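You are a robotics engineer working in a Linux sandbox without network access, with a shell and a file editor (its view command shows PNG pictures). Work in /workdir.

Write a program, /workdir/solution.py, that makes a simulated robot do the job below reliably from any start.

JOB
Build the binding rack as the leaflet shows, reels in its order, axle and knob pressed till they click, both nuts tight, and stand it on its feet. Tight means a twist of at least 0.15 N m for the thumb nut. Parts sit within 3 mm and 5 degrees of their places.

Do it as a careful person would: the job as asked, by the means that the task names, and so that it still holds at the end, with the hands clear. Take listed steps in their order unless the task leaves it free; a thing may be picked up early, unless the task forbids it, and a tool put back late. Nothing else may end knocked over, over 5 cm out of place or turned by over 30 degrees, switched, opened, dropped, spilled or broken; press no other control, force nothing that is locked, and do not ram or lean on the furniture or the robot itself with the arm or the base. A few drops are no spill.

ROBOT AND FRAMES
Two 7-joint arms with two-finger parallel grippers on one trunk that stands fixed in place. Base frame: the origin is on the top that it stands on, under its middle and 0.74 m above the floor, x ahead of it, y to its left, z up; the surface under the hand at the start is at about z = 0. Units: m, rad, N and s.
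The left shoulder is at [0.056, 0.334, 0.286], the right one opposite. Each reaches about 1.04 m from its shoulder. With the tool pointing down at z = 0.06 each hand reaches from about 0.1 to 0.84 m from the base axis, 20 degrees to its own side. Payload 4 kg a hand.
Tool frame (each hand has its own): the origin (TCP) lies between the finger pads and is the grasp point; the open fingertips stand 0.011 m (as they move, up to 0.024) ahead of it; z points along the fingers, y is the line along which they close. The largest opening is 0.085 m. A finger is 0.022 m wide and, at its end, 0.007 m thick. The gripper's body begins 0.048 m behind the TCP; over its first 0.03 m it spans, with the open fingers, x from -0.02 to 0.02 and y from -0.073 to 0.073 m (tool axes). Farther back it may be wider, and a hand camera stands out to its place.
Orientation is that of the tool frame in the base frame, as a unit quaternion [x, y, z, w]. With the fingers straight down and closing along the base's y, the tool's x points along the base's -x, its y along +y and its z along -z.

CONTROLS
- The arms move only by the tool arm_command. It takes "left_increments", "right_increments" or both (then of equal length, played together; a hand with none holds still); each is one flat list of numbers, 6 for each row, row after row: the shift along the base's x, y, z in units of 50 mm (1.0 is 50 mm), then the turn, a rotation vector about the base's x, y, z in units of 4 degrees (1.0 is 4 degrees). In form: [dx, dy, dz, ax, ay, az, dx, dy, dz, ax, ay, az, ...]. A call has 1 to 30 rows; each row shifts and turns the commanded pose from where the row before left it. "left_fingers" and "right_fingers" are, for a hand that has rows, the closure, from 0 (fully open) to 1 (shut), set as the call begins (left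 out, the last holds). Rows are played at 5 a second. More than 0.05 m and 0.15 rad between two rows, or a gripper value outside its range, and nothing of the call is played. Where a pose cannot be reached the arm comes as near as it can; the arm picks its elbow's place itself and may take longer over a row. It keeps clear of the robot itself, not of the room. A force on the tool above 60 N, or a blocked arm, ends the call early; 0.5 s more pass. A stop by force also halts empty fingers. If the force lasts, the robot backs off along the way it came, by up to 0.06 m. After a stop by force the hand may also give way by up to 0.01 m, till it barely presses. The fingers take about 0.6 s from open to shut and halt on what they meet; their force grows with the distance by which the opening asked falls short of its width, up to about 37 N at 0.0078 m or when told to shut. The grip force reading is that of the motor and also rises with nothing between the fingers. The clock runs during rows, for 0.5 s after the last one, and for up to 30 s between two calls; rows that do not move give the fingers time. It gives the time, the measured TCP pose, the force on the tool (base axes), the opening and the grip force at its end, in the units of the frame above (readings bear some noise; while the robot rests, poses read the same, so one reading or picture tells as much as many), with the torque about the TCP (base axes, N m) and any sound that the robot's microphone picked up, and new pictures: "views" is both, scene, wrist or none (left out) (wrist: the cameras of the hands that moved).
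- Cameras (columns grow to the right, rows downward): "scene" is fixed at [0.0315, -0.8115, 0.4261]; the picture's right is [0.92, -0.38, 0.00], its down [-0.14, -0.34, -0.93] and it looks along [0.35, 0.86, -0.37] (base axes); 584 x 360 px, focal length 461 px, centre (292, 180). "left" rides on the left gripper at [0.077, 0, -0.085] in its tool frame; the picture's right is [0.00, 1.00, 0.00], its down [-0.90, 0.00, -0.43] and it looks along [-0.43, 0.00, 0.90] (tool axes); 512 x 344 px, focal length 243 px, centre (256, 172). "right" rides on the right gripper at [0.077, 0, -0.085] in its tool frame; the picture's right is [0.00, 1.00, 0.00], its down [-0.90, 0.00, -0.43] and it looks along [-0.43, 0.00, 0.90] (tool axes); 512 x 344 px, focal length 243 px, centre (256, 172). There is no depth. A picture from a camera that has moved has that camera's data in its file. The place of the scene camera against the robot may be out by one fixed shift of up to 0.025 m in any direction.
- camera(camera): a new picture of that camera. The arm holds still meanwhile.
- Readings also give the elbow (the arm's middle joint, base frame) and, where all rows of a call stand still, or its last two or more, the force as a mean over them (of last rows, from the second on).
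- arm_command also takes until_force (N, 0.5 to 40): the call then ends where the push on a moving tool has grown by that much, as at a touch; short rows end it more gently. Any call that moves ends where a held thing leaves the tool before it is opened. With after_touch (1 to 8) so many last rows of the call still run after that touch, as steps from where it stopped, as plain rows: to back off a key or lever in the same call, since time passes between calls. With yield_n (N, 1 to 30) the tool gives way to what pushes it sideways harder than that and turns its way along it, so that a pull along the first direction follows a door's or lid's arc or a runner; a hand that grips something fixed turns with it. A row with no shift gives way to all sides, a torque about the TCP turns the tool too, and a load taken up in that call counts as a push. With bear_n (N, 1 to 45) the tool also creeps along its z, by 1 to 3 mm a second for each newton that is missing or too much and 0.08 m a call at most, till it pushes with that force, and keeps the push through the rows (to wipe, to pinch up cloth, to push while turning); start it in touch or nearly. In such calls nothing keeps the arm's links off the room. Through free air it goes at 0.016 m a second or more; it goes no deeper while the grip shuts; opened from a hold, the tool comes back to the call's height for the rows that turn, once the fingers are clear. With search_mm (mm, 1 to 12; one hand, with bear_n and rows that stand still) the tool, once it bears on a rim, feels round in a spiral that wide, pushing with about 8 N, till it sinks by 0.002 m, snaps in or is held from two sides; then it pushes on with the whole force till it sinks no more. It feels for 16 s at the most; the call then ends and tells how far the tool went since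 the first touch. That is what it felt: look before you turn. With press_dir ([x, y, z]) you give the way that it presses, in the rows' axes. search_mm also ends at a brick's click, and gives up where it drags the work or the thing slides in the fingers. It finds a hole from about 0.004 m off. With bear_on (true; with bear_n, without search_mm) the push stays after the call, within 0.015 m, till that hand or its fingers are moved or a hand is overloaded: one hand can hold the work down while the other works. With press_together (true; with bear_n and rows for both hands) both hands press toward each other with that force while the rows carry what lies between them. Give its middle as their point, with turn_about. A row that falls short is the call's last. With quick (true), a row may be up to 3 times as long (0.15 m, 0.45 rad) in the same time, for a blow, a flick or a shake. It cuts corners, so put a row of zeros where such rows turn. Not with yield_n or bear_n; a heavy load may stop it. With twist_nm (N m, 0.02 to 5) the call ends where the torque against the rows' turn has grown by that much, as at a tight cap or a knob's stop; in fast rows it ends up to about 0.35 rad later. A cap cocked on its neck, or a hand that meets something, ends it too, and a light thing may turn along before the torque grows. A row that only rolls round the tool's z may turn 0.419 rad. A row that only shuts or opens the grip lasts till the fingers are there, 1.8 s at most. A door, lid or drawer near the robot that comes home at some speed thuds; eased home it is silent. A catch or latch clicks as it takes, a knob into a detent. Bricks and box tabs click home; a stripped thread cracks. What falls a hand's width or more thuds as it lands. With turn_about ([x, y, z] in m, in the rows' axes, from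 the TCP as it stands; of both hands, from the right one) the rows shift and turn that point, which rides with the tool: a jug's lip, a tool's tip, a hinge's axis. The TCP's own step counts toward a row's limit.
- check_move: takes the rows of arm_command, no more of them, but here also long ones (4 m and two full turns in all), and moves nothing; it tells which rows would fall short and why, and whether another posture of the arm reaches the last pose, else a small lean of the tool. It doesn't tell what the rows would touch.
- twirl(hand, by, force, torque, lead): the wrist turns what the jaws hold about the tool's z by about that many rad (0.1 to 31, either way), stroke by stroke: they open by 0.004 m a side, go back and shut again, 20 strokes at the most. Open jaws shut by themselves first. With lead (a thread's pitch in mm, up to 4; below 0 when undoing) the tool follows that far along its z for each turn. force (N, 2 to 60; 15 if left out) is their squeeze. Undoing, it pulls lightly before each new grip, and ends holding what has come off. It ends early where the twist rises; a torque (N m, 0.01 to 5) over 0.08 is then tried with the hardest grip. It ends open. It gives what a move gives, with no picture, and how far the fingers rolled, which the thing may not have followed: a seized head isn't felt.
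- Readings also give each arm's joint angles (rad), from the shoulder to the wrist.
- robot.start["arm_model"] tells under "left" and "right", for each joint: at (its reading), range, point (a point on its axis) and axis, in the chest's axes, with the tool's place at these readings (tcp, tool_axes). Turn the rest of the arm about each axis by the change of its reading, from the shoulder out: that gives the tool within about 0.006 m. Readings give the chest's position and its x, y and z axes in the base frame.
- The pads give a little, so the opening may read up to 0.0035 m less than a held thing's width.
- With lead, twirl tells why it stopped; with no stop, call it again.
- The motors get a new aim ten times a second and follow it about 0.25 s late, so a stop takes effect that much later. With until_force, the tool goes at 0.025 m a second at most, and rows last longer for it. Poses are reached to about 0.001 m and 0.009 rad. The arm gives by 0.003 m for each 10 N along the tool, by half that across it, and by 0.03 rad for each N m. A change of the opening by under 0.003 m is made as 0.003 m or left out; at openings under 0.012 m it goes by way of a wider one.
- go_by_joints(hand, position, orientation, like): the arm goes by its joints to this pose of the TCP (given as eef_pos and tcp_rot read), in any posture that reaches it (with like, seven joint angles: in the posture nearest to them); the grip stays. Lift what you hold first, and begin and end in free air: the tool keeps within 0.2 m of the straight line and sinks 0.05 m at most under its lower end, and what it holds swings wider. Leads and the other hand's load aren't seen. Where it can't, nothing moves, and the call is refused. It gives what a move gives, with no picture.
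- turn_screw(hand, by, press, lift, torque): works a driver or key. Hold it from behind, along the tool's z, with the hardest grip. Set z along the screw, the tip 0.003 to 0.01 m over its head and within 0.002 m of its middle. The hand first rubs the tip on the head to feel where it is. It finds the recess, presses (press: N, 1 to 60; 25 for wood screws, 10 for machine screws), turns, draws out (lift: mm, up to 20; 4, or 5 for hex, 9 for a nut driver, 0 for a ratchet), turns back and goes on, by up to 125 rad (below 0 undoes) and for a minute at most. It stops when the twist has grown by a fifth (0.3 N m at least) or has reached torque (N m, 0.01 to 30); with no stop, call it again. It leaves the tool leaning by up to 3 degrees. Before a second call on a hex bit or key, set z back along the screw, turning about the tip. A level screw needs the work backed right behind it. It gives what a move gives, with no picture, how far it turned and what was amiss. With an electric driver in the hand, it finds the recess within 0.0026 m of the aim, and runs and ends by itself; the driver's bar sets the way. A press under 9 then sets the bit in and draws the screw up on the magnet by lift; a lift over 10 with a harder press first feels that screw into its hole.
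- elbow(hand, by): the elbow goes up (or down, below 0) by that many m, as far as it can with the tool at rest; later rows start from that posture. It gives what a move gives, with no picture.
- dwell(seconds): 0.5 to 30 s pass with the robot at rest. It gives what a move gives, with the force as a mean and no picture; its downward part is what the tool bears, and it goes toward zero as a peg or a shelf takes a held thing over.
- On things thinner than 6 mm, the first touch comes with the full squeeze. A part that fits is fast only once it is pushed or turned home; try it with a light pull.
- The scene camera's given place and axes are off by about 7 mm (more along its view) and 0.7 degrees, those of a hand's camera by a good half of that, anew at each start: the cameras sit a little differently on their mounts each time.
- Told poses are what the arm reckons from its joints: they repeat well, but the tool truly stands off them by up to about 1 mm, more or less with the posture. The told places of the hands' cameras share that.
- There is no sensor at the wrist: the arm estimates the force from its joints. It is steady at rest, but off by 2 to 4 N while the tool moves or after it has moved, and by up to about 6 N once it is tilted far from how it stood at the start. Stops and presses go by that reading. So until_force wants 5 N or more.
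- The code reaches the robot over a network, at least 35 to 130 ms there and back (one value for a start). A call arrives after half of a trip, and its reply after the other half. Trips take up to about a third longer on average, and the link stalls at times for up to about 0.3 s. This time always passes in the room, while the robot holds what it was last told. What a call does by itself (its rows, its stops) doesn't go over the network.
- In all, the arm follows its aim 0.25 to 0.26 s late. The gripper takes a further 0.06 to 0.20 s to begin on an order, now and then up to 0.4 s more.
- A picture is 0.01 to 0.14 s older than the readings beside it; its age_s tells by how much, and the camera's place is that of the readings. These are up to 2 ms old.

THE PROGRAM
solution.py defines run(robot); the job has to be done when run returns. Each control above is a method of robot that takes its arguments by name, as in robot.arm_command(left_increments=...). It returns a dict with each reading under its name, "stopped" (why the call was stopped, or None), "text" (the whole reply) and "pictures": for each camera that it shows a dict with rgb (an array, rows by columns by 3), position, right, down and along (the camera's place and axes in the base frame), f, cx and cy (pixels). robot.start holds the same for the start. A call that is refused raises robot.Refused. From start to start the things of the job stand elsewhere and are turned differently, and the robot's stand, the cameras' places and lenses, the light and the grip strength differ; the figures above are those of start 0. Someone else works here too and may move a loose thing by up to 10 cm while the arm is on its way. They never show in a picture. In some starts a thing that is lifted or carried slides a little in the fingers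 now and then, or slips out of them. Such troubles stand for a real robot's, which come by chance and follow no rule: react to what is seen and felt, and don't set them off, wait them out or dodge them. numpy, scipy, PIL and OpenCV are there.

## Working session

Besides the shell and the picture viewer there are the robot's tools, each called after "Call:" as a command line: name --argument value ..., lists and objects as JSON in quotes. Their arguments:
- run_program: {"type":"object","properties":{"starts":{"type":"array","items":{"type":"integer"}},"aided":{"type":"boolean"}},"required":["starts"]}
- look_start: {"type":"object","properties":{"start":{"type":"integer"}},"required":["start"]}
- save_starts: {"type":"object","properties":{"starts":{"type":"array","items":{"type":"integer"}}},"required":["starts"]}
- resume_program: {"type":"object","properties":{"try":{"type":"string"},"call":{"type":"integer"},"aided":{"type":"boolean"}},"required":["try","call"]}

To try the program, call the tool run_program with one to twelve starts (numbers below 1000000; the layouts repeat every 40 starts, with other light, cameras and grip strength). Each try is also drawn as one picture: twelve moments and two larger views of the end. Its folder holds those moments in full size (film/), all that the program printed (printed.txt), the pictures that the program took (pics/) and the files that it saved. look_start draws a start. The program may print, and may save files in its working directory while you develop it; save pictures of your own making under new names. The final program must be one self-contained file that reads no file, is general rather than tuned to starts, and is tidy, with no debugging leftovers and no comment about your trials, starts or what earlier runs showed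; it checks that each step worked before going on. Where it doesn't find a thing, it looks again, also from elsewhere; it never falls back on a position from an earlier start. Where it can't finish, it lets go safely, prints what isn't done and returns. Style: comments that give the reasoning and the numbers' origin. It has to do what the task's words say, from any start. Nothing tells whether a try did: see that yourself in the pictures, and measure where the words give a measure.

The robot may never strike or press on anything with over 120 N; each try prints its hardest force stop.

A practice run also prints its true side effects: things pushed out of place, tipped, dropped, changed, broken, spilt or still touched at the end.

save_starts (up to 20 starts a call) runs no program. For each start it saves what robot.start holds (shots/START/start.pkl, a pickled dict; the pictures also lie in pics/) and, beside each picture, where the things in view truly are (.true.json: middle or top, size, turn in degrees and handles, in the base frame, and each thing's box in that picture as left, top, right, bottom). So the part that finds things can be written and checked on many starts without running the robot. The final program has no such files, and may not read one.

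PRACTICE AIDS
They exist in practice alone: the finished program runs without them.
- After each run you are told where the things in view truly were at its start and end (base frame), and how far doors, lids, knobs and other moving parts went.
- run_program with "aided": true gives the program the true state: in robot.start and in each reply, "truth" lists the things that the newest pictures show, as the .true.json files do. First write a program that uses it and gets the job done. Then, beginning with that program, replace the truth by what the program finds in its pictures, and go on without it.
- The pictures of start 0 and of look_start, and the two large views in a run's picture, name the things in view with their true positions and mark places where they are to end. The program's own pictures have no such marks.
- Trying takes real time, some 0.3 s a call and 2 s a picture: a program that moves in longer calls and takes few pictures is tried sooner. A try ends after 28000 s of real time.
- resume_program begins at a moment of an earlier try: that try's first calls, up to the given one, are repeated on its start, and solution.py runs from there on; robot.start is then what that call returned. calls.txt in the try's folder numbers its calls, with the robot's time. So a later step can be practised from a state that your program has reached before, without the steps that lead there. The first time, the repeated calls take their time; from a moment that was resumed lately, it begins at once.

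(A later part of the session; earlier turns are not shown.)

```bash
cd /workdir && cat src/a_head.py src/b_arm.py src/c_things.py
```

```text
"""Build the binding rack that the leaflet shows, and stand it on its feet.

The rack is built lying on its fixed cheek, with the axle and both rods upright, so that
every part goes on from above. The hands' cameras find the parts; each part is measured
again before it is taken and, in the fingers, before it is put on. Spacers, reels and
sleeves are carried all the way down to their seats by a hand that leans clear of the
shaft. The controller does not know the room, so postures and paths are planned here.

Units are m, rad and N, in the robot's base frame, unless a name or comment says degrees.
"""
import contextlib
import functools
import itertools

import cv2
import numpy as np
from scipy.optimize import least_squares
from scipy.spatial.transform import Rotation

# ------------------------------------------------------------------ the kit, as measured
# A cheek is a T: a foot bar with a round-ended stem. Its own frame has the origin under
# the axle hole, x along the bar, y up the stem and z through the board.
BOARD = 0.014
BAR_HALF, BAR_TOP, FOOT = 0.072, -0.056, -0.092
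STEM_HALF, STEM_TOP = 0.022, 0.026
RODS = np.array([[-0.052, -0.074, 0.0], [0.052, -0.074, 0.0]])
ROD_R, AXLE_R = 0.003, 0.005
TIP_Z = 0.215                    # where the rods and the seated axle end
AXLE_LENGTH, AXLE_STUB, COLLAR_R, COLLAR_H = 0.213, 0.012, 0.009, 0.003
# Outer radius, height and bore radius of the turned parts.
TURNED = {'reel': (0.028, 0.030, 0.006), 'spacer': (0.0115, 0.010, 0.006),
          'sleeve': (0.009, 0.087, 0.0038), 'nut': (0.013, 0.013, 0.003),
          'knob': (0.013, 0.020, 0.0), 'axle': (AXLE_R, AXLE_LENGTH, 0.0),
          'rod': (ROD_R, TIP_Z, 0.0)}
# The holder is a board with a socket for the axle and four pegs for the sleeves, along x.
HOLDER_HALF, HOLDER_H, PEG_TOP = (0.1275, 0.030), 0.016, 0.040
SOCKET_X, PEG_XS = -0.100, (-0.047, 0.003, 0.053, 0.103)
# The leaflet is an A3 sheet on a stand; the bench stands in a corner of the room.
LEAFLET_W, LEAFLET_H, LEAFLET_SLOPE = 0.420, 0.297, np.radians(60)
BENCH_DEPTH, BENCH_WIDTH = 0.79, 1.17
# Where its view from above shows the four reels, from the fixed cheek to the knob.
LEAFLET_REELS = [(0.088 + 0.0193 * k, 0.044, 0) for k in range(4)]
# Hue (degrees) of each reel against the grey bench.
REEL_HUES = {'red': 0, 'yellow': 43, 'teal': 175, 'purple': 270}

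HANDS = ('left', 'right')
X, Y, Z = np.eye(3)


class Trouble(Exception):
    """A step did not work out; the message says what was seen or felt."""


# ------------------------------------------------------------------------------ geometry
def unit(v):
    v = np.asarray(v, float)
    return v / np.maximum(np.linalg.norm(v, axis=-1, keepdims=True), 1e-12)


def turn(axis, angle):
    """Rotation matrices about one axis, for one angle or an array of them."""
    angle = np.asarray(angle, float)[..., None, None]
    x, y, z = axis
    k = np.array([[0, -z, y], [z, 0, -x], [-y, x, 0]], float)
    return np.eye(3) + np.sin(angle) * k + (1 - np.cos(angle)) * (k @ k)


def from_rotvec(v):
    return Rotation.from_rotvec(v).as_matrix()


def to_rotvec(R):
    return Rotation.from_matrix(R).as_rotvec()


def swing(a, b):
    """The smallest rotation that takes direction a to direction b."""
    axis = np.cross(unit(a), unit(b))
    return from_rotvec(unit(axis) * np.arctan2(np.linalg.norm(axis), unit(a) @ unit(b)))


def wrap(angle):
    return (angle + np.pi) % (2 * np.pi) - np.pi


def heading(v):
    return float(np.arctan2(v[1], v[0]))


def level(angle):
    """The level unit vector with this heading."""
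    return np.array([np.cos(angle), np.sin(angle), 0.0])


def flat(v):
    return np.array([v[0], v[1], 0.0])


class Pose:
    """A place p and axes R (as columns). a @ b is pose b, given in a, seen from outside a."""

    def __init__(self, p=(0, 0, 0), R=None):
        self.p = np.array(p, float)
        self.R = np.eye(3) if R is None else np.array(R, float)

    def __matmul__(self, other):
        return Pose(self.at(other.p), self.R @ other.R)

    def inverse(self):
        return Pose(-self.R.T @ self.p, self.R.T)

    def at(self, local):
        return np.asarray(local, float) @ self.R.T + self.p

    def local(self, point):
        return (np.asarray(point, float) - self.p) @ self.R

    def moved(self, shift):
        return Pose(self.p + shift, self.R)

    def raised(self, dz):
        return self.moved(dz * Z)

    def toward(self, other, share):
        return Pose(self.p + share * (other.p - self.p),
                    from_rotvec(share * to_rotvec(other.R @ self.R.T)) @ self.R)

    def distance(self, other):
        """Shift and turn between two poses."""
        return np.linalg.norm(other.p - self.p), np.linalg.norm(to_rotvec(other.R @ self.R.T))

    @property
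    def yaw(self):
        return heading(self.R[:, 0])


def lying(point, yaw=0.0):
    return Pose(point, turn(Z, yaw))


def tool_axes(side, lean=0.0):
    """Fingers down, camera on the given heading, the hand leaning over to the camera's side."""
    return turn(Z, side) @ turn(Y, lean) @ np.diag([1.0, -1.0, -1.0])


def line(a, b, spacing):
    a, b = np.asarray(a, float), np.asarray(b, float)
    return np.linspace(a, b, max(2, int(np.ceil(np.linalg.norm(b - a) / spacing)) + 1))


def balls(points, radius):
    """Obstacles are sets of spheres: rows of x, y, z and radius."""
    points = np.asarray(points, float).reshape(-1, 3)
    return np.column_stack([points, np.broadcast_to(radius, len(points))])


def slab_balls(x0, x1, y0, y1, height):
    """Spheres that fill a board lying on z = 0; they bulge out of it by about 2 mm."""
    r = height / 2
    xs = line([x0 + r], [x1 - r], 1.6 * r)[:, 0]
    ys = line([y0 + r], [y1 - r], 1.6 * r)[:, 0]
    return balls([(x, y, r) for x in xs for y in ys], r + 0.002)


# ------------------------------------------------------------------- the robot's own body
FULL_OPENING = 0.085
FINGER_HALF = 0.011
CAMERA_AT = np.array([0.077, 0.0, -0.085])
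CAMERA_ALONG = unit([-0.43, 0.0, 0.90])


def finger_reach(opening):
    """How far the fingertips stand ahead of the TCP.

    Each finger swings on a 57 mm link; this gives the stated 11 mm open and 24 mm shut.
    """
    return -0.032 + np.sqrt(0.0568 ** 2 - (opening / 2 - 0.0054) ** 2)


def box(x0, x1, y0, y1, z0, z1, pose=None):
    """A box as its middle's pose and half sizes."""
    low, high = np.minimum([x0, y0, z0], [x1, y1, z1]), np.maximum([x0, y0, z0], [x1, y1, z1])
    return (pose or Pose()) @ Pose((low + high) / 2), (high - low) / 2


def box_corners(pose, half):
    return pose.at(np.array(list(itertools.product((-1, 1), repeat=3))) * half)


def hand_boxes(opening):
    """The hand in the tool frame, measured in the other hand's pictures; fingers first."""
    tip, gap = finger_reach(opening), opening / 2
    wide = 0.064 + 0.13 * opening
    fingers = [box(-FINGER_HALF, FINGER_HALF, s * gap, s * (gap + 0.014), tip - 0.038, tip)
               for s in (-1, 1)]
    knuckles = [box(-0.019, 0.019, s * (gap + 0.002), s * (gap + 0.033), tip - 0.062, tip - 0.038)
                for s in (-1, 1)]
    return fingers + knuckles + [
        box(-0.020, 0.020, -wide, wide, -0.098, tip - 0.062),     # palm and linkage
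        box(-0.038, 0.038, -0.038, 0.038, -0.170, -0.098),        # motor housing
        box(-0.053, -0.027, -0.018, 0.018, -0.116, -0.079),       # box opposite the camera
        box(0.035, 0.092, -0.022, 0.022, -0.122, -0.080),         # camera and its strut
        box(0.092, 0.100, -0.022, 0.022, -0.110, -0.090),
        box(0.030, 0.082, -0.047, 0.047, -0.165, -0.133)]         # wrist module


# The camera mast between the arms: its foot, the bracket on it and the pole leaning back.
MAST = np.vstack([
    balls([0.028 * level(a) + z * Z for a in np.arange(8) * np.pi / 4 for z in (0.02, 0.05)], 0.024),
    balls([(x, y, 0.088) for x in np.linspace(-0.075, 0.05, 8) for y in (-0.018, 0.018)], 0.019),
    balls(line([0, 0, 0.1], [-0.2, 0, 0.73], 0.025), 0.026),
    balls(line([-0.2, 0, 0.73], [-0.17, 0, 0.9], 0.05), 0.07)])


class Arm:
    """Kinematics of one arm. All methods take arrays of postures or poses."""

    # Spheres along the links, as (from joint, to joint, share of the way, radius).
    LINKS = np.array([(1, 3, s, 0.052) for s in np.linspace(0.3, 0.85, 6)] + [(1, 3, 1, 0.062)]
                     + [(3, 5, s, 0.048) for s in np.linspace(0.15, 0.85, 6)] + [(3, 5, 1, 0.054)]
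                     + [(5, 6, s, 0.043) for s in np.linspace(0.25, 0.85, 4)])
    # The controller swings the elbow by itself as a rolling joint passes about 2.5 rad.
    # Short of that, and of the other joints' ends, it moves the joints as little as it can.
    LOW = np.array([-2.75, -2.1, -2.5, 0.2, -2.5, -1.97, -2.5])
    HIGH = np.array([2.75, 2.1, 2.5, 2.47, 2.5, 1.97, 2.5])

    def __init__(self, start, hand):
        model = start['arm_model'][hand]
        chest = Pose(start['chest position'], np.array(start['chest axes']).T)
        self.points = chest.at(model['point'])
        self.axes = unit(np.array(model['axis']) @ chest.R.T)
        self.tool = Pose(chest.at(model['tcp']),
                         Rotation.from_matrix(chest.R @ np.array(model['tool_axes']).T).as_matrix())
        # Restate the model for the upright arm, where all readings are zero.
        self.points, self.axes, p, R = self.forward(-np.array(model['at']))
        self.tool = Pose(p, R)
        self.signs = np.sign([self.axes[i, 1 if i % 2 else 2] for i in range(7)])
        self.shoulder = np.append(self.points[0, :2], self.points[1, 2])
        self.upper, self.fore, self.hand = np.diff(np.append(self.points[[1, 3, 5], 2], p[2]))
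        self.column = np.vstack([balls(line(flat(self.shoulder), self.shoulder, 0.025), 0.051),
                                 balls(self.shoulder, 0.068)])

    def forward(self, q):
        """Joint places, joint axes and the tool's p and R."""
        q = np.asarray(q, float)
        R = np.broadcast_to(np.eye(3), q.shape[:-1] + (3, 3))
        shift = np.zeros(q.shape[:-1] + (3,))
        points, axes = [], []
        for i in range(7):
            points.append(R @ self.points[i] + shift)
            axes.append(R @ self.axes[i])
            R = R @ turn(self.axes[i], q[..., i])
            shift = points[-1] - R @ self.points[i]
        return np.stack(points, -2), np.stack(axes, -2), R @ self.tool.p + shift, R @ self.tool.R

    def follow(self, q, p, R, rounds=3):
        """The postures nearest to q with the tool at p, R, and whether they get there."""
        for step in range(rounds + 1):
            points, axes, p_now, R_now = self.forward(q)
            error = np.hstack([p - p_now, to_rotvec(R @ R_now.transpose(0, 2, 1))])
            if step == rounds:
                return q, np.abs(error).max(1) < 0.001
            J = np.concatenate([np.cross(axes, p_now[:, None] - points), axes], axis=2)
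            change = J @ np.linalg.solve(J.transpose(0, 2, 1) @ J + 1e-5 * np.eye(6), error[..., None])
            q = q + np.clip(change[..., 0], -0.4, 0.4)

    def inverse(self, p, R, swivel, wrist):
        """Postures with the elbow swung by swivel from its top, for a wrist bend of sign wrist.

        The closed form for a ball shoulder and wrist is off by the links' 12 mm side
        steps, which follow() then takes out.
        """
        def roll_bend_roll(M, sign):
            return np.stack([np.arctan2(sign * M[:, 1, 2], sign * M[:, 0, 2]),
                             sign * np.arccos(np.clip(M[:, 2, 2], -1, 1)),
                             np.arctan2(sign * M[:, 2, 1], -sign * M[:, 2, 0])], 1)

        reach = p - R[:, :, 2] * self.hand - self.shoulder
        along = unit(reach)
        span = np.clip(np.linalg.norm(reach, axis=1), 0.15, self.upper + self.fore - 1e-4)
        bend = np.arccos((span ** 2 - self.upper ** 2 - self.fore ** 2) / (2 * self.upper * self.fore))
        ahead = (self.upper ** 2 - self.fore ** 2 + span ** 2) / (2 * span)
        up = unit(Z - along * along[:, 2:])
        out = np.cos(swivel)[:, None] * up + np.sin(swivel)[:, None] * np.cross(up, along)
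        link = unit(along * ahead[:, None] + out * np.sqrt(self.upper ** 2 - ahead ** 2)[:, None])
        hinge = unit(np.cross(link, along)) * self.signs[3]
        upper = np.stack([np.cross(hinge, link), hinge, link], 2)
        a, b = roll_bend_roll(upper, 1), roll_bend_roll(upper, -1)
        shoulder = np.where(((a ** 2).sum(1) <= (b ** 2).sum(1))[:, None], a, b)
        fore = upper @ turn(Y, bend * self.signs[3])
        rest = roll_bend_roll(fore.transpose(0, 2, 1) @ R @ self.tool.R.T, wrist)
        q = np.column_stack([shoulder, bend * self.signs[3], rest]) * self.signs
        return self.follow(q, p, R, rounds=4)

    def within(self, q):
        return ((q > self.LOW) & (q < self.HIGH)).all(-1)

    @staticmethod
    def strain(q):
        """A cost for nearness to the joints' ends, a straight elbow and a straight wrist."""
        q = np.abs(q)
        return ((np.maximum(q[..., [0, 2, 4, 6]] - 1.9, 0) ** 2).sum(-1) * 2
                + np.maximum(q[..., 3] - 2.3, 0) * 3 + np.maximum(0.6 - q[..., 3], 0) * 3
                + np.maximum(q[..., 5] - 1.8, 0) * 3 + np.maximum(0.45 - q[..., 5], 0) * 4)

    def link_balls(self, joints):
        """Middles of the LINKS spheres, from the joint places."""
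        a, b = (joints[..., self.LINKS[:, k].astype(int), :] for k in (0, 1))
        return a + (b - a) * self.LINKS[:, 2:3]

    def body(self, q, opening):
        """The whole arm as an obstacle for the other one."""
        joints, _, p, R = self.forward(q)
        wide = 0.03 + opening / 4
        hand = [((0, 0, -0.12), 0.055), ((0.07, 0, -0.10), 0.04), ((0.05, 0.025, -0.15), 0.04),
                ((0.05, -0.025, -0.15), 0.04), ((0, wide, -0.06), 0.04), ((0, -wide, -0.06), 0.04),
                ((0, opening / 2, 0), 0.03), ((0, -opening / 2, 0), 0.03)]
        return np.vstack([self.column, balls(self.link_balls(joints), self.LINKS[:, 3]),
                          balls(Pose(p, R).at([c for c, _ in hand]), [r for _, r in hand])])


class Room:
    """What one arm has to keep clear of, and with what in its hand.

    Clearances are what is left beyond a margin: 3 mm for the hand, whose place is known
    to about 1 mm, 15 mm for the links, and 12 mm more toward the robot itself, where the
    controller would step in.
    """
    FAR = 0.06

    def __init__(self, arm, things, robot_parts, corner, floor, opening, load, mates):
        """load is a list of boxes in the tool frame. It and the fingers may come as near as
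        they like to the bench and to the spheres in mates."""
        self.arm, self.corner, self.floor, self.mates = arm, corner, floor, len(mates)
        self.boxes = [(pose, half, k < 2) for k, (pose, half) in enumerate(hand_boxes(opening))]
        self.boxes += [(pose, half, True) for pose, half in load]
        margin = np.array([0, 0, 0, 0.012])
        self.cloud = np.vstack([mates, things, robot_parts + margin])
< truncated lines 339-377 >
...es gives."""
        return self.hand_clearance(p.reshape(-1, 3), R.reshape(-1, 3, 3)).reshape(p.shape[:2]).min(1)

    def clearance(self, q):
        joints, _, p, R = self.arm.forward(q)
        return np.minimum(self.hand_clearance(p, R), self.link_clearance(joints))

    def postures(self, options, q_now):
        """Rank ways to run through a few tool poses in straight lines.

        options is a list of (cost, poses), all with equally many poses. Gives a list of
        (cost, option's index, postures at the first and the last pose), the best first.
        """
        p, R = sample_lines([poses for _, poses in options])
        steps, clear = p.shape[1], self.line_clearance(p, R)
        tries = np.array(list(itertools.product(
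            np.flatnonzero(clear > 0), np.radians([0, -12, 12, -25, 25, -45, 45]), (1, -1))))
        if not len(tries):
            return []
        index, swivel = tries[:, 0].astype(int), tries[:, 1]
        q, good = self.arm.inverse(p[index, 0], R[index, 0], swivel, tries[:, 2])
        first, strain, links = q.copy(), np.zeros(len(q)), np.full(len(q), self.FAR)
        alive = np.flatnonzero(good & self.arm.within(q))
        for step in range(steps):
            if not len(alive):
                return []
            new, good = self.arm.follow(q[alive], p[index[alive], step], R[index[alive], step], 2)
            good &= self.arm.within(new) & (np.abs(new - q[alive]).max(1) < 0.45)
            q[alive] = new
            strain[alive] = np.maximum(strain[alive], self.arm.strain(new))
            if step % 2 == 0 or step == steps - 1:
                links[alive] = np.minimum(links[alive], self.link_clearance(self.arm.forward(new)[0]))
            alive = alive[good & (links[alive] > 0)]
        cost = (np.array([c for c, _ in options])[index] + strain + 0.4 * np.abs(swivel)
                + 80 * np.maximum(0.015 - clear[index], 0) + 30 * np.maximum(0.035 - links, 0)
                + 0.15 * np.abs(first - q_now).max(1) + 0.03 * np.abs(first - q_now).sum(1))
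        return [(cost[k], index[k], first[k], q[k]) for k in alive[np.argsort(cost[alive])]]

    def path(self, q0, q1):
        """Postures that lead from q0 to q1 in straight joint moves, or None.

        The way keeps 15 mm beyond the margins, less only as near an end as is needed there.
        """
        ends = np.array([q0, q1])
        end_clear, end_p = self.clearance(ends), self.arm.forward(ends)[2]

        def free(a, b):
            q = np.linspace(a, b, 3 + int(np.abs(b - a).max() / 0.04))
            _, _, p, R = self.arm.forward(q)
            if (R[:, 2, 2] > -0.25).any():
                return False
            ramp = end_clear - 0.002 + 0.1 * np.linalg.norm(p[:, None] - end_p, axis=2)
            need = np.minimum(ramp.min(1), 0.015)
            return all((self.clearance(q[part]) >= need[part]).all()
                       for part in (slice(2, None, 5), slice(None)) if len(q[part]))

        if free(q0, q1):
            return [q1]
        # Detours run through postures above the two ends and above places between them.
        rng = np.random.default_rng(0)
        share = np.r_[np.repeat([0.0, 1.0], 24), rng.uniform(0.1, 0.9, 72)][:, None]
        q = q0 + share * (q1 - q0)
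        _, _, p, R = self.arm.forward(q)
        shift = rng.normal(0, 0.06, p.shape) * rng.uniform(0, 1.5, (len(p), 1))
        shift[:, 2] = rng.uniform(0.04, np.maximum(0.5 - p[:, 2], 0.1))
        upright = np.cross(R[:, :, 2], -Z) * rng.uniform(0, 1, (len(p), 1)) ** 2
        for part in np.linspace(0.2, 1, 5):
            q, good = self.arm.follow(q, p + part * shift, from_rotvec(part * upright) @ R)
        q = q[good & (np.abs(q) < self.arm.HIGH + 0.05).all(1)]
        q = q[self.clearance(q) > min(0.015, end_clear.max())] if len(q) else q
        nodes = np.vstack([ends, q])
        length = np.linalg.norm(nodes[:, None] - nodes, axis=2) + 0.4
        length[0, 1] = length[1, 0] = np.inf
        checked = set()
        for _ in range(400):
            route = shortest_route(length)
            if route is None:
                break
            for a, b in zip(route, route[1:]):
                if (a, b) not in checked and not free(nodes[a], nodes[b]):
                    length[a, b] = length[b, a] = np.inf
                    break
                checked.add((a, b))
            else:
                return list(nodes[route[1:]])
        return None


def shortest_route(length):
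    """The shortest chain of nodes from 0 to 1 in a matrix of lengths, or None."""
    best, before = length[0].copy(), np.zeros(len(length), int)
    for _ in range(4):
        through = best[:, None] + length
        better = through.min(0) < best
        before[better], best[better] = through.argmin(0)[better], through.min(0)[better]
    if not np.isfinite(best[1]):
        return None
    route = [1]
    while route[0] != 0:
        route.insert(0, before[route[0]])
    return route


def sample_lines(chains):
    """p and R at most 15 mm and 0.12 rad apart along each chain of poses."""
    p = np.array([[pose.p for pose in chain] for chain in chains])
    R = np.array([[pose.R for pose in chain] for chain in chains])
    all_p, all_R = [p[:, 0]], [R[:, 0]]
    for k in range(p.shape[1] - 1):
        shift, spin = p[:, k + 1] - p[:, k], to_rotvec(R[:, k + 1] @ R[:, k].transpose(0, 2, 1))
        steps = max(np.linalg.norm(shift, axis=1).max() / 0.015, np.linalg.norm(spin, axis=1).max() / 0.12)
        for share in np.linspace(0, 1, int(steps) + 2)[1:]:
            all_p.append(p[:, k] + share * shift)
            all_R.append(from_rotvec(share * spin) @ R[:, k])
    return np.stack(all_p, 1), np.stack(all_R, 1)


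# ------------------------------------------------------------------ the things on the bench
def circle(radius, count, middle=(0, 0, 0)):
    """Points of a level circle, and their outward normals."""
    normals = np.array([level(a) for a in (np.arange(count) + 0.5) * 2 * np.pi / count])
    return middle + radius * normals, normals


def border(corners, spacing):
    """Points along a level, anticlockwise polygon, clear of its corners, and their normals."""
    points, normals = [], []
    for a, b in zip(corners, np.roll(corners, -1, axis=0)):
        count = max(1, int(np.linalg.norm(b - a) / spacing))
        points += [a + (b - a) * share for share in (np.arange(count) + 1) / (count + 1)]
        normals += [np.cross(unit(b - a), Z)] * count
    return np.array(points), np.array(normals)


def cylinder_outline(eye, radius, bottom, top):
    """The silhouette of an upright cylinder: points, tangents and directions out of it."""
    rim, normals = circle(radius, 12 + int(radius / 0.001))
    faces_eye = ((eye - rim) * normals).sum(1) > 0
    # It runs along a rim where just one of the two faces there shows.
    low, high = faces_eye != (eye[2] < bottom), faces_eye != (eye[2] > top)
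    points = [rim[low] + bottom * Z, rim[high] + top * Z]
    tangents = [np.cross(Z, normals[low]), np.cross(Z, normals[high])]
    out = [normals[low] - Z, normals[high] + Z]
    if np.hypot(*eye[:2]) > 1.5 * radius:
        zs = line([bottom], [top], 0.005)[1:-1]
        for sign in (-1, 1):
            normal = level(heading(eye) + sign * np.arccos(radius / np.hypot(*eye[:2])))
            points.append(radius * normal + zs * Z)
            tangents.append(np.tile(Z, (len(zs), 1)))
            out.append(np.tile(normal, (len(zs), 1)))
    return np.vstack(points), np.vstack(tangents), np.vstack(out)


CHEEK_SHAPE = np.array(
    [(-STEM_HALF, BAR_TOP, 0), (-BAR_HALF, BAR_TOP, 0), (-BAR_HALF, FOOT, 0), (BAR_HALF, FOOT, 0),
     (BAR_HALF, BAR_TOP, 0), (STEM_HALF, BAR_TOP, 0)]
    + [(STEM_HALF * np.cos(a), STEM_TOP * np.sin(a), 0) for a in np.linspace(0, np.pi, 13)])
HOLDER_SHAPE = np.array([(-1, -1, 0), (1, -1, 0), (1, 1, 0), (-1, 1, 0)]) * [*HOLDER_HALF, 0]
# The sheet's own frame (x to the right, y up the page) on its stand, which faces along -x.
SHEET = Pose((0, 0, 0.007), np.column_stack([-Y, turn(Y, -LEAFLET_SLOPE) @ X, turn(Y, -LEAFLET_SLOPE) @ Z]))
SHEET_SHAPE = np.array([(-0.5, 0, 0), (0.5, 0, 0), (0.5, 1, 0), (-0.5, 1, 0)]) * [LEAFLET_W, LEAFLET_H, 0]
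BOARDS = {'frame': (CHEEK_SHAPE, BOARD), 'cheek': (CHEEK_SHAPE, BOARD), 'holder': (HOLDER_SHAPE, HOLDER_H)}
HOLES = {'frame': [(0 * Z, 0.0042)], 'cheek': [(0 * Z, 0.006)] + [(rod, 0.0038) for rod in RODS], 'holder': []}
AXLE_PIECES = [(COLLAR_R, AXLE_STUB, AXLE_STUB + COLLAR_H), (AXLE_R, AXLE_STUB + COLLAR_H, AXLE_LENGTH)]
HOLDER_SEATS = [('axle', Pose((SOCKET_X, 0, HOLDER_H - AXLE_STUB)))] + [
    ('sleeve', Pose((x, 0, HOLDER_H))) for x in PEG_XS]
SMALL_PARTS = {'spacer': 5, 'nut': 2, 'knob': 1}


@functools.cache
def own_balls(kind):
    """Spheres that fill a thing, in its own frame."""
    if kind == 'leaflet':
        # The sheet rises from its foot along x; its stand fills the room behind it.
        sheet = [SHEET.at((x, y, -0.010)) for y in np.linspace(0.008, LEAFLET_H - 0.008, 14)
                 for x in np.linspace(-1, 1, 19) * (LEAFLET_W / 2 - 0.01)]
        stand = [(x, y, z) for y in (-0.195, 0.195) for z in np.arange(0.015, 0.24, 0.028)
                 for x in np.arange(0.04 + z / np.tan(LEAFLET_SLOPE), 0.21, 0.028)]
        return balls(sheet + stand, 0.018)
    if kind == 'holder':
        (x, y), pegs = HOLDER_HALF, [(x, 0, z) for x in PEG_XS for z in np.arange(0.02, PEG_TOP, 0.006)]
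        return np.vstack([slab_balls(-x, x, -y, y, HOLDER_H), balls(pegs, 0.004)])
    if kind in BOARDS:
        rods = [balls(line(rod + BOARD * Z, rod + (TIP_Z - 0.002) * Z, 0.006), ROD_R + 0.0005)
                for rod in RODS if kind == 'frame']
        return np.vstack([slab_balls(-BAR_HALF, BAR_HALF, FOOT, BAR_TOP, BOARD),
                          slab_balls(-STEM_HALF, STEM_HALF, BAR_TOP - 0.01, STEM_TOP, BOARD)] + rods)
    radius, height, _ = TURNED[kind]
    if height > 3 * radius:
        return balls(line(0.6 * radius * Z, (height - 0.6 * radius) * Z, radius), 1.08 * radius)
    r = min(height / 2, 0.008)
    return np.vstack([balls(circle(radius - r, int(4 * radius / r), z * Z)[0], r + 0.001)
                      for z in np.unique([r, height / 2, height - r])]
                     + [balls(height / 2 * Z, min(radius, height / 2))])


class Thing:
    """A part, the holder or the leaflet. Its origin is on its underside, with z up.

    A thing that sits on another one rides with it: its seat is then its pose on that carrier.
    """

    def __init__(self, kind, pose, colour=None):
        self.kind, self.colour = kind, colour
        self.name = f'{colour} {kind}' if colour else kind
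        self.carrier, self.seat, self.riders = None, pose, []
        self.lost = False            # it is not where the pose says
        self.gripped = None          # the fingers' opening when they took it

    @property
    def pose(self):
        return self.carrier.pose @ self.seat if self.carrier else self.seat

    @pose.setter
    def pose(self, pose):
        self.seat = self.carrier.pose.inverse() @ pose if self.carrier else pose

    def put_on(self, carrier, seat):
        """Make it a rider of a carrier, or (None) a loose thing again."""
        if self.carrier:
            self.carrier.riders.remove(self)
        if carrier:
            carrier.riders.append(self)
        self.carrier, self.seat = carrier, seat

    @property
    def height(self):
        return {**BOARDS, **TURNED, 'leaflet': (0, 0)}[self.kind][1]

    @property
    def middle(self):
        return self.pose.at((0, (FOOT + STEM_TOP) / 2 * (self.kind in ('frame', 'cheek')), self.height / 2))

    @property
    def fallen(self):
        return abs(self.pose.R[2, 2]) < 0.5

    def balls(self):
        own = own_balls(self.kind)
        return balls(self.pose.at(own[:, :3]), own[:, 3])

    def boxes(self, pose):
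        """Boxes round it and its riders, for it standing at this pose."""
        if self.kind in BOARDS:
            top = TIP_Z if self.kind == 'frame' else BOARD
            own = [box(-BAR_HALF, BAR_HALF, FOOT, BAR_TOP, 0, BOARD, pose),
                   box(-STEM_HALF, STEM_HALF, BAR_TOP, STEM_TOP, 0, BOARD, pose)]
            own += [box(x - ROD_R, x + ROD_R, y - ROD_R, y + ROD_R, 0, top, pose) for x, y, _ in RODS]
        else:
            # Two crossed boxes hug a round part better than one.
            r = TURNED[self.kind][0]
            own = [box(-r, r, -0.7 * r, 0.7 * r, 0, self.height, pose),
                   box(-0.7 * r, 0.7 * r, -r, r, 0, self.height, pose)]
        return own + [b for rider in self.riders for b in rider.boxes(pose @ rider.seat)]

    def outline(self, eye):
        """The edges that show from eye: points, tangents and directions out of the thing."""
        pose = self.pose
        eye = pose.local(eye)
        if self.kind == 'leaflet':
            points, out = border(SHEET_SHAPE, 0.01)
            points, tangents, out = SHEET.at(points), np.cross(Z, out) @ SHEET.R.T, out @ SHEET.R.T
        elif self.kind in BOARDS:
            # A board's sides lie in shade or in light, so only its top face has sure edges.
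            points, out = border(BOARDS[self.kind][0], 0.005)
            for middle, radius in HOLES[self.kind] * (not self.riders and not self.carrier):
                rim, normals = circle(radius, 10, middle)
                points, out = np.vstack([points, rim]), np.vstack([out, -normals])
            points = points + self.height * Z * (eye[2] > 0)
            tangents = np.cross(Z, out)
        else:
            pieces = AXLE_PIECES if self.kind == 'axle' else [(TURNED[self.kind][0], 0, self.height)]
            points, tangents, out = map(np.vstack, zip(*(cylinder_outline(eye, *p) for p in pieces)))
            if self.kind == 'reel':
                # The tape is wound narrower than the flanges, so only their rims count.
                rims = tangents[:, 2] == 0
                points, tangents, out = points[rims], tangents[rims], out[rims]
            if self.kind == 'axle' and not self.fallen:
                # The shaft hides the far part of the collar. Its own sides, steel against
                # grey, are too vague to outvote the collar, so only their ends count.
                behind = (points @ flat(eye) < 0) & (np.abs(points @ level(heading(eye) + np.pi / 2)) < 0.007)
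                up = points[:, 2] - AXLE_STUB - COLLAR_H
                keep = np.where(up > 0, (up < 0.03) | (points[:, 2] > AXLE_LENGTH - 0.015), ~behind)
                points, tangents, out = points[keep], tangents[keep], out[keep]
        return pose.at(points), tangents @ pose.R.T, out @ pose.R.T


def spheres_of(things):
    return np.vstack([thing.balls() for thing in things] + [np.zeros((0, 4))])


@contextlib.contextmanager
def supposing(thing, pose):
    """Think of a thing as being somewhere else for a moment."""
    seat, thing.pose = thing.seat, pose
    try:
        yield
    finally:
        thing.seat = seat
```

```bash
cd /workdir && sed -n 170,220p src/b_arm.py; cat src/d_view.py src/e_motion.py
```

```text
        self.arm, self.corner, self.floor, self.mates = arm, corner, floor, len(mates)
        self.boxes = [(pose, half, k < 2) for k, (pose, half) in enumerate(hand_boxes(opening))]
        self.boxes += [(pose, half, True) for pose, half in load]
        margin = np.array([0, 0, 0, 0.012])
        self.cloud = np.vstack([mates, things, robot_parts + margin])
        self.hand_cloud = np.vstack([self.cloud, arm.column + margin]).astype(np.float32)

    def hand_clearance(self, p, R):
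        clear = np.full(len(p), self.FAR)
        for pose, half, may_touch in self.boxes:
            cloud = self.hand_cloud[self.mates * may_touch:]
            centres, radii = cloud[:, :3], cloud[:, 3]
            middle, axes = p + R @ pose.p, R @ pose.R
            spread = np.abs(axes) @ half
            above = middle[:, 2] - spread[:, 2] - self.floor
            above = np.where(above > -0.002, self.FAR, above) if may_touch and not self.floor \
                else above - 0.008
            clear = np.minimum(clear, np.minimum(
                above, (self.corner - middle[:, :2] - spread[:, :2]).min(1) - 0.015))
            middle = middle.astype(np.float32)
            apart = (middle ** 2).sum(1)[:, None] + (centres ** 2).sum(1) - 2 * middle @ centres.T
            i, j = np.nonzero(apart < (np.linalg.norm(half) + radii + self.FAR / 2) ** 2)
            beyond = np.abs(np.einsum('nij,ni->nj', axes[i], centres[j] - middle[i])) - half
            gap = np.linalg.norm(np.maximum(beyond, 0), axis=1) + np.minimum(beyond.max(1), 0)
            np.minimum.at(clear, i, gap - radii[j] - 0.003)
        return clear

    def link_clearance(self, joints):
        middles = self.arm.link_balls(joints)
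        radii = self.arm.LINKS[:, 3] + 0.015
        walls = np.minimum((self.corner - middles[..., :2]).min(-1), middles[..., 2] - self.floor)
        # The upper arm's root cannot shun a wall that stands close by the shoulder.
        root = np.where(np.arange(len(radii)) < 3, 0.015, 0)
        clear = (walls - radii + root).min(-1)
        cloud = self.cloud[self.cloud[:, 2] + self.cloud[:, 3] > middles[..., 2].min() - 0.12]
        centres = cloud[:, :3].astype(np.float32)
        for k, radius in enumerate(radii):
            middle = middles[:, k].astype(np.float32)
            apart = (middle ** 2).sum(1)[:, None] + (centres ** 2).sum(1) - 2 * middle @ centres.T
            clear = np.minimum(clear, (np.sqrt(np.maximum(apart, 0)) - cloud[:, 3]).min(1) - radius)
        return np.minimum(clear, self.FAR)

    def line_clearance(self, p, R):
        """The hand's least clearance along each of the lines that sample_lines gives."""
        return self.hand_clearance(p.reshape(-1, 3), R.reshape(-1, 3, 3)).reshape(p.shape[:2]).min(1)

    def clearance(self, q):
        joints, _, p, R = self.arm.forward(q)
        return np.minimum(self.hand_clearance(p, R), self.link_clearance(joints))

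    def postures(self, options, q_now):
# ------------------------------------------------------------------------------- pictures
class View:
    """One picture, with the camera's true pose and what hides parts of it.

    mount is this camera's error on its mount (shift and turn in its own axes). It is shared
    between the camera's views, so calibrating it corrects them all.
    """

    def __init__(self, picture, mount, tool, opening, robot_parts):
        self.rgb = picture['rgb']
        self.smooth = cv2.GaussianBlur(self.rgb.astype(np.float32), (0, 0), 0.7)
        axes = np.array([picture['right'], picture['down'], picture['along']]).T
        self.told = Pose(picture['position'], Rotation.from_matrix(axes).as_matrix())
        self.f, self.centre = picture['f'], np.array([picture['cx'], picture['cy']]) - 0.5
        self.mount, self.tool, self.opening, self.robot_parts = mount, tool, opening, robot_parts

    @property
    def camera(self):
        return self.told @ Pose(self.mount[:3], from_rotvec(self.mount[3:]))

    def project(self, points):
        local = self.camera.local(points)
        return self.centre + self.f * local[..., :2] / np.maximum(local[..., 2:], 1e-3)

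    def at_height(self, pixels, z):
        """Where the rays through these pixels meet a level plane."""
        camera, pixels = self.camera, np.asarray(pixels, float)
        rays = np.concatenate([(pixels - self.centre) / self.f, np.ones_like(pixels[..., :1])], -1) @ camera.R.T
        return camera.p + rays * (z - camera.p[2]) / np.minimum(rays[..., 2:], -1e-3)

    def sample(self, points, image=None):
        """Colours at a two-dimensional array of points."""
        return read(self.smooth if image is None else image, self.project(points))

    def sees(self, points, blockers=None, border=3):
        """Which points are in the picture and not behind the fingers, the robot or blockers."""
        shape, points = np.shape(points)[:-1], np.reshape(points, (-1, 3))
        pixels, eye = self.project(points), self.camera.p
        seen = ((pixels > border) & (pixels < np.array(self.rgb.shape[1::-1]) - 1 - border)).all(1)
        inside = np.flatnonzero(seen)
        start = self.tool.local(eye)
        span = self.tool.local(points[inside]) - start
        span[np.abs(span) < 1e-9] = 1e-9
        for pose, half in hand_boxes(self.opening)[:5]:
            a, b = (pose.p - half - 0.0015 - start) / span, (pose.p + half + 0.0015 - start) / span
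            enter, leave = np.minimum(a, b).max(1), np.maximum(a, b).min(1)
            seen[inside[(enter < leave) & (enter < 1) & (leave > 0)]] = False
        spheres = self.robot_parts if blockers is None else np.vstack([self.robot_parts, blockers])
        rays, to_spheres = (points[inside] - eye).astype(np.float32), (spheres[:, :3] - eye).astype(np.float32)
        lengths = np.linalg.norm(rays, axis=1, keepdims=True)
        along = rays / lengths @ to_spheres.T
        limit = np.sqrt(np.maximum((to_spheres ** 2).sum(1) - spheres[:, 3] ** 2, 0)).astype(np.float32)
        seen[inside[((along > limit) & (along < lengths)).any(1)]] = False
        return seen.reshape(shape)


def read(image, pixels):
    pixels = np.clip(pixels, -1e4, 1e4).astype(np.float32)
    return cv2.remap(image, pixels[..., 0], pixels[..., 1], cv2.INTER_LINEAR, borderMode=cv2.BORDER_REPLICATE)


def plane_grid(xs, ys, z=0.0):
    """Points of a level grid: x along the rows' index, y along the columns'."""
    return np.stack([*np.meshgrid(xs, ys, indexing='ij'), np.full((len(xs), len(ys)), z)], -1)


def hsv(colours):
    """Hue in degrees (red lies at 0, from -60 up), saturation and brightness."""
    colours = np.asarray(colours, np.float32)
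    h, s, v = cv2.cvtColor(colours.reshape(-1, 1, 3), cv2.COLOR_RGB2HSV).reshape(-1, 3).T
    return (a.reshape(colours.shape[:-1]) for a in (np.where(h > 315, h - 360, h), s, v))


def find_corner(views):
    """x of the wall ahead and y of the wall on the left (None where not seen).

    Both run along the base's axes, and show as lines where grey bench meets brown panelling.
    """
    cell = 0.005
    xs, ys = np.arange(-0.1, 0.9, cell), np.arange(-0.7, 0.95, cell)
    grid, votes = plane_grid(xs, ys), [np.zeros(len(xs)), np.zeros(len(ys))]
    for view in views:
        hue, saturation, bright = hsv(view.sample(grid))
        seen = view.sees(grid)
        bench = seen & (saturation < 0.35) & (bright > 30)
        wall = seen & (saturation > 0.55) & (hue > 5) & (hue < 42)
        for axis in (0, 1):
            edge = np.all([np.roll(bench, k, axis) for k in (1, 3, 6)]
                          + [np.roll(wall, -k, axis) for k in (1, 3, 6, 15)], axis=0)
            votes[axis] += edge.sum(1 - axis)
    corner = []
    for values, count, least in zip((xs, ys), votes, (0.6, 0.36)):
        count = np.convolve(count * (values > least) * (values < values[-16]), [1, 1, 1], 'same')
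        corner.append(values[count.argmax()] if count.max() > 20 else None)
    return corner


# ------------------------------------------------------------------------ moving the hands
class Way:
    """A planned run of one hand through some poses, with its first and last posture."""

    def __init__(self, cost, hand, poses, q, q_end, tag):
        self.cost, self.hand, self.poses, self.q, self.q_end, self.tag = cost, hand, poses, q, q_end, tag


class Hands:
    """The robot's controls, with planning against what is known of the bench."""

    def __init__(self, robot):
        self.robot, self.reading = robot, robot.start
        self.arms = {hand: Arm(robot.start, hand) for hand in HANDS}
        self.mounts = {hand: np.zeros(6) for hand in HANDS}
        self.held = dict.fromkeys(HANDS)         # the thing in each hand
        self.hold = dict.fromkeys(HANDS)         # and its pose in the tool frame
        self.way_out = dict.fromkeys(HANDS)      # see withdraw()
        self.things = []
        self.heard = []
        # Until they are seen, the walls count as just clear of the arms, and all up to the
        # top of the axle as solid.
        reach = np.vstack([self.body(hand) for hand in HANDS])
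        self.corner = (reach[:, :2] + reach[:, 3:]).max(0).clip(min=(0.64, 0.39))
        self.floor = 0.23

    # ---- state
    def pose(self, hand):
        return Pose(self.reading[hand + '_eef_pos'],
                    Rotation.from_quat(self.reading[hand + '_tcp_rot']).as_matrix())

    def joints(self, hand):
        return np.array(self.reading[hand + '_joint angles'])

    def opening(self, hand):
        return self.reading[hand + '_gripper_width']

    def force(self, hand):
        return np.array(self.reading[hand + '_ft_force'])

    def body(self, hand):
        return self.arms[hand].body(self.joints(hand), self.opening(hand))

    def call(self, control, **arguments):
        self.reading = getattr(self.robot, control)(**arguments)
        self.heard += [text[6:].strip() for text in self.reading['text'].splitlines()
                       if text.startswith('heard:')]
        for hand, thing in self.held.items():
            if thing is not None:
                thing.pose = self.pose(hand) @ self.hold[hand]
        return self.reading['stopped']

    def view(self, hand, picture):
        return View(picture, self.mounts[hand], self.pose(hand), self.opening(hand),
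                    np.vstack([MAST, self.arms[hand].column, self.body(other(hand))]))

    def look(self, hand):
        """A picture from this hand, once it has come to rest."""
        self.rest(hand)
        return self.view(hand, self.robot.camera(camera=hand)['pictures'][hand])

    # ---- straight moves
    def rows(self, hand, rows, **options):
        """Play rows of (shift, rotation vector); gives the reason if the call was stopped."""
        rows = np.reshape(rows, (-1, 6)) / np.repeat([0.05, np.radians(4)], 3)
        for first in range(0, len(rows), 30):
            options[hand + '_increments'] = rows[first:first + 30].ravel().tolist()
            stopped = self.call('arm_command', **options)
            if stopped:
                return stopped
        return None

    def rest(self, hand, rows=1, **options):
        return self.rows(hand, np.zeros((rows, 6)), **options)

    def move(self, hand, goal, step=0.02, touch=None):
        """Go straight to a pose. With touch (N), stop at such a push and tell if there was one."""
        now = self.pose(hand)
        change = np.append(goal.p - now.p, to_rotvec(goal.R @ now.R.T))
        shift, spin = now.distance(goal)
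        count = int(max(shift / step, spin / 0.08)) + 1
        # Shorter first and last rows keep the lagging arm on the line and let it settle.
        shares = np.r_[0.5, np.ones(count - 1), 0.35, 0.15] / count
        stopped = self.rows(hand, np.outer(shares, change), **({'until_force': touch} if touch else {}))
        self.check_hold(hand)
        if stopped and not (touch and 'as much as was asked' in stopped):
            raise Trouble(f'the {hand} hand was {stopped}')
        if not stopped and not touch and self.pose(hand).distance(goal)[0] > 0.006:
            raise Trouble(f'the {hand} hand fell short of its goal')
        return bool(stopped)

    def settle(self, hand, goal, point=(0, 0, 0)):
        """Go to a pose, and bring one point of the tool frame as near to its place as can be.

        The controller ignores changes of under about 1 mm, so each correction rides on a
        small hop.
        """
        self.move(hand, goal)
        for _ in range(3):
            self.rest(hand)
            error = goal.at(point) - self.pose(hand).at(point)
            if np.linalg.norm(error) < 0.0007:
                break
            self.rows(hand, [[*(error + 0.0015 * Z), 0, 0, 0], [0, 0, -0.0015, 0, 0, 0]])

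    def roll(self, hand, angle, step=0.4, **options):
        """Roll about the tool's z, in rows of at most step; gives the reason if it was stopped."""
        count = int(abs(angle) / step) + 1
        return self.rows(hand, [[0, 0, 0, *self.pose(hand).R[:, 2] * angle / count]] * count + [[0] * 6], **options)

    def press(self, hand):
        """Push down harder and harder, then ease off; tells whether there was a click.

        The arm is springy, so that a step of 2 mm adds about 5 N. Push fits take 45 N at most.
        """
        self.heard.clear()
        top, free, steps = self.pose(hand).p[2], self.force(hand)[2], 0
        while not self.clicked() and self.force(hand)[2] - free < 50 and steps < 20:
            if self.rows(hand, [[0, 0, -0.002, 0, 0, 0], [0] * 6]):
                return self.clicked()
            steps += 1
        spring = self.pose(hand).p[2] - (top - 0.002 * steps)
        self.rows(hand, [[0, 0, spring / 4, 0, 0, 0]] * 4 + [[0] * 6])
        return self.clicked()

    def clicked(self):
        return any('snap' in sound or 'click' in sound for sound in self.heard)

    def set_opening(self, hand, opening):
        if abs(self.opening(hand) - opening) > 0.002 or opening == 0:
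            self.rest(hand, **{hand + '_fingers': float(np.clip(1 - opening / FULL_OPENING, 0, 1))})

    def check_hold(self, hand):
        thing = self.held[hand]
        if thing is not None and self.opening(hand) < min(thing.gripped - 0.003, 0.7 * thing.gripped):
            self.held[hand] = None
            thing.lost = True
            raise Trouble(f'the {thing.name} slipped out of the {hand} hand')

    def withdraw(self, hand):
        """Leave close quarters by the way in: straight up to a height, then to a pose.

        Whoever takes the hand close to something notes these in way_out, with the opening
        for empty fingers, so that it also gets out when a step breaks off.
        """
        if self.way_out[hand]:
            opening, height, pose = self.way_out[hand]
            if self.held[hand] is None:
                self.set_opening(hand, opening)
            if self.pose(hand).p[2] < height - 0.003:
                self.move(hand, self.pose(hand).raised(height - self.pose(hand).p[2]), step=0.012)
            self.move(hand, pose)
            self.way_out[hand] = None

    # ---- planning
    def room(self, hand, opening=None, load=None, mate=None, others=None, without=None):
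        """The obstacles for one arm.

        load is (thing, its pose in the tool frame), and mate the thing that it goes onto or
        comes off. others are spheres for the other arm, if that is not where it will be.
        without is a thing to leave out.
        """
        if load is None and self.held[hand] is not None:
            load = self.held[hand], self.hold[hand]
        gone = load[0] if load else without
        carried = [gone, *gone.riders] if gone else []
        mates = [t for t in ([mate, *mate.riders] if mate else []) if t not in carried]
        return Room(self.arms[hand], spheres_of(t for t in self.things if t not in carried + mates and not t.lost),
                    np.vstack([MAST, self.body(other(hand)) if others is None else others]),
                    self.corner, self.floor, self.opening(hand) if opening is None else opening,
                    load[0].boxes(load[1]) if load else [], spheres_of(mates))

    def ways(self, hand, options, **room):
        """Plan options of (cost, poses, tag); gives each option's best Way, the best first."""
        ways = {}
        if options:
            for cost, k, *ends in self.room(hand, **room).postures([o[:2] for o in options], self.joints(hand)):
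                _, poses, tag = options[k]
                across = max(0, poses[-1].p[1] * (-1 if hand == 'left' else 1))
                ways.setdefault(k, Way(cost + 4 * across, hand, poses, *ends, tag))
        return sorted(ways.values(), key=lambda way: way.cost)

    def travel(self, hand, q):
        """Go by the joints to a posture; False if no way is found.

        The controller has its own idea of what is too near to the robot. Where it refuses a
        move, a new way is sought with a wider berth.
        """
        arm = self.arms[hand]
        for berth in (0.02, 0.05, 0.08):
            path = self.room(hand, others=self.body(other(hand)) + [0, 0, 0, berth]).path(self.joints(hand), q)
            if path is None:
                return False
            try:
                for node in path:
                    for stage in self.stages(arm, self.joints(hand), node):
                        _, _, p, R = arm.forward(stage)
                        stopped = self.call('go_by_joints', hand=hand, position=p.tolist(), like=stage.tolist(),
                                            orientation=Rotation.from_matrix(R).as_quat().tolist())
                        self.check_hold(hand)
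                        if stopped:
                            raise Trouble(f'the {hand} arm was {stopped}')
                return True
            except self.robot.Refused:
                continue
        return False

    @classmethod
    def stages(cls, arm, q0, q1):
        """Split a joint move until it keeps well within what go_by_joints allows (0.2 m off
        the straight line, 0.05 m under its lower end), so that it has no cause for a detour."""
        p = arm.forward(np.linspace(q0, q1, 11))[2]
        off = np.linalg.norm(p - np.linspace(p[0], p[-1], 11), axis=1).max()
        if off < 0.1 and p[:, 2].min() > min(p[0, 2], p[-1, 2]) - 0.025:
            return [q1]
        return cls.stages(arm, q0, (q0 + q1) / 2) + cls.stages(arm, (q0 + q1) / 2, q1)

    def reach(self, ways):
        """Go to the first pose of the best of these ways that a path leads to, if any."""
        return next((way for way in ways[:6] if self.travel(way.hand, way.q)), None)

    def view_options(self, target, distance, sides, leans=(0.0,)):
        """Poses that put a point in the middle of the picture; the first side is preferred."""
        options = []
        for side, lean in itertools.product(sides, leans):
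            R = tool_axes(side, lean)
            pose = Pose(target - R @ (CAMERA_AT + distance * CAMERA_ALONG), R)
            options.append((abs(wrap(side - sides[0])) + 2 * abs(lean - leans[0]), [pose], None))
        return options


def other(hand):
    return HANDS[1 - HANDS.index(hand)]
```

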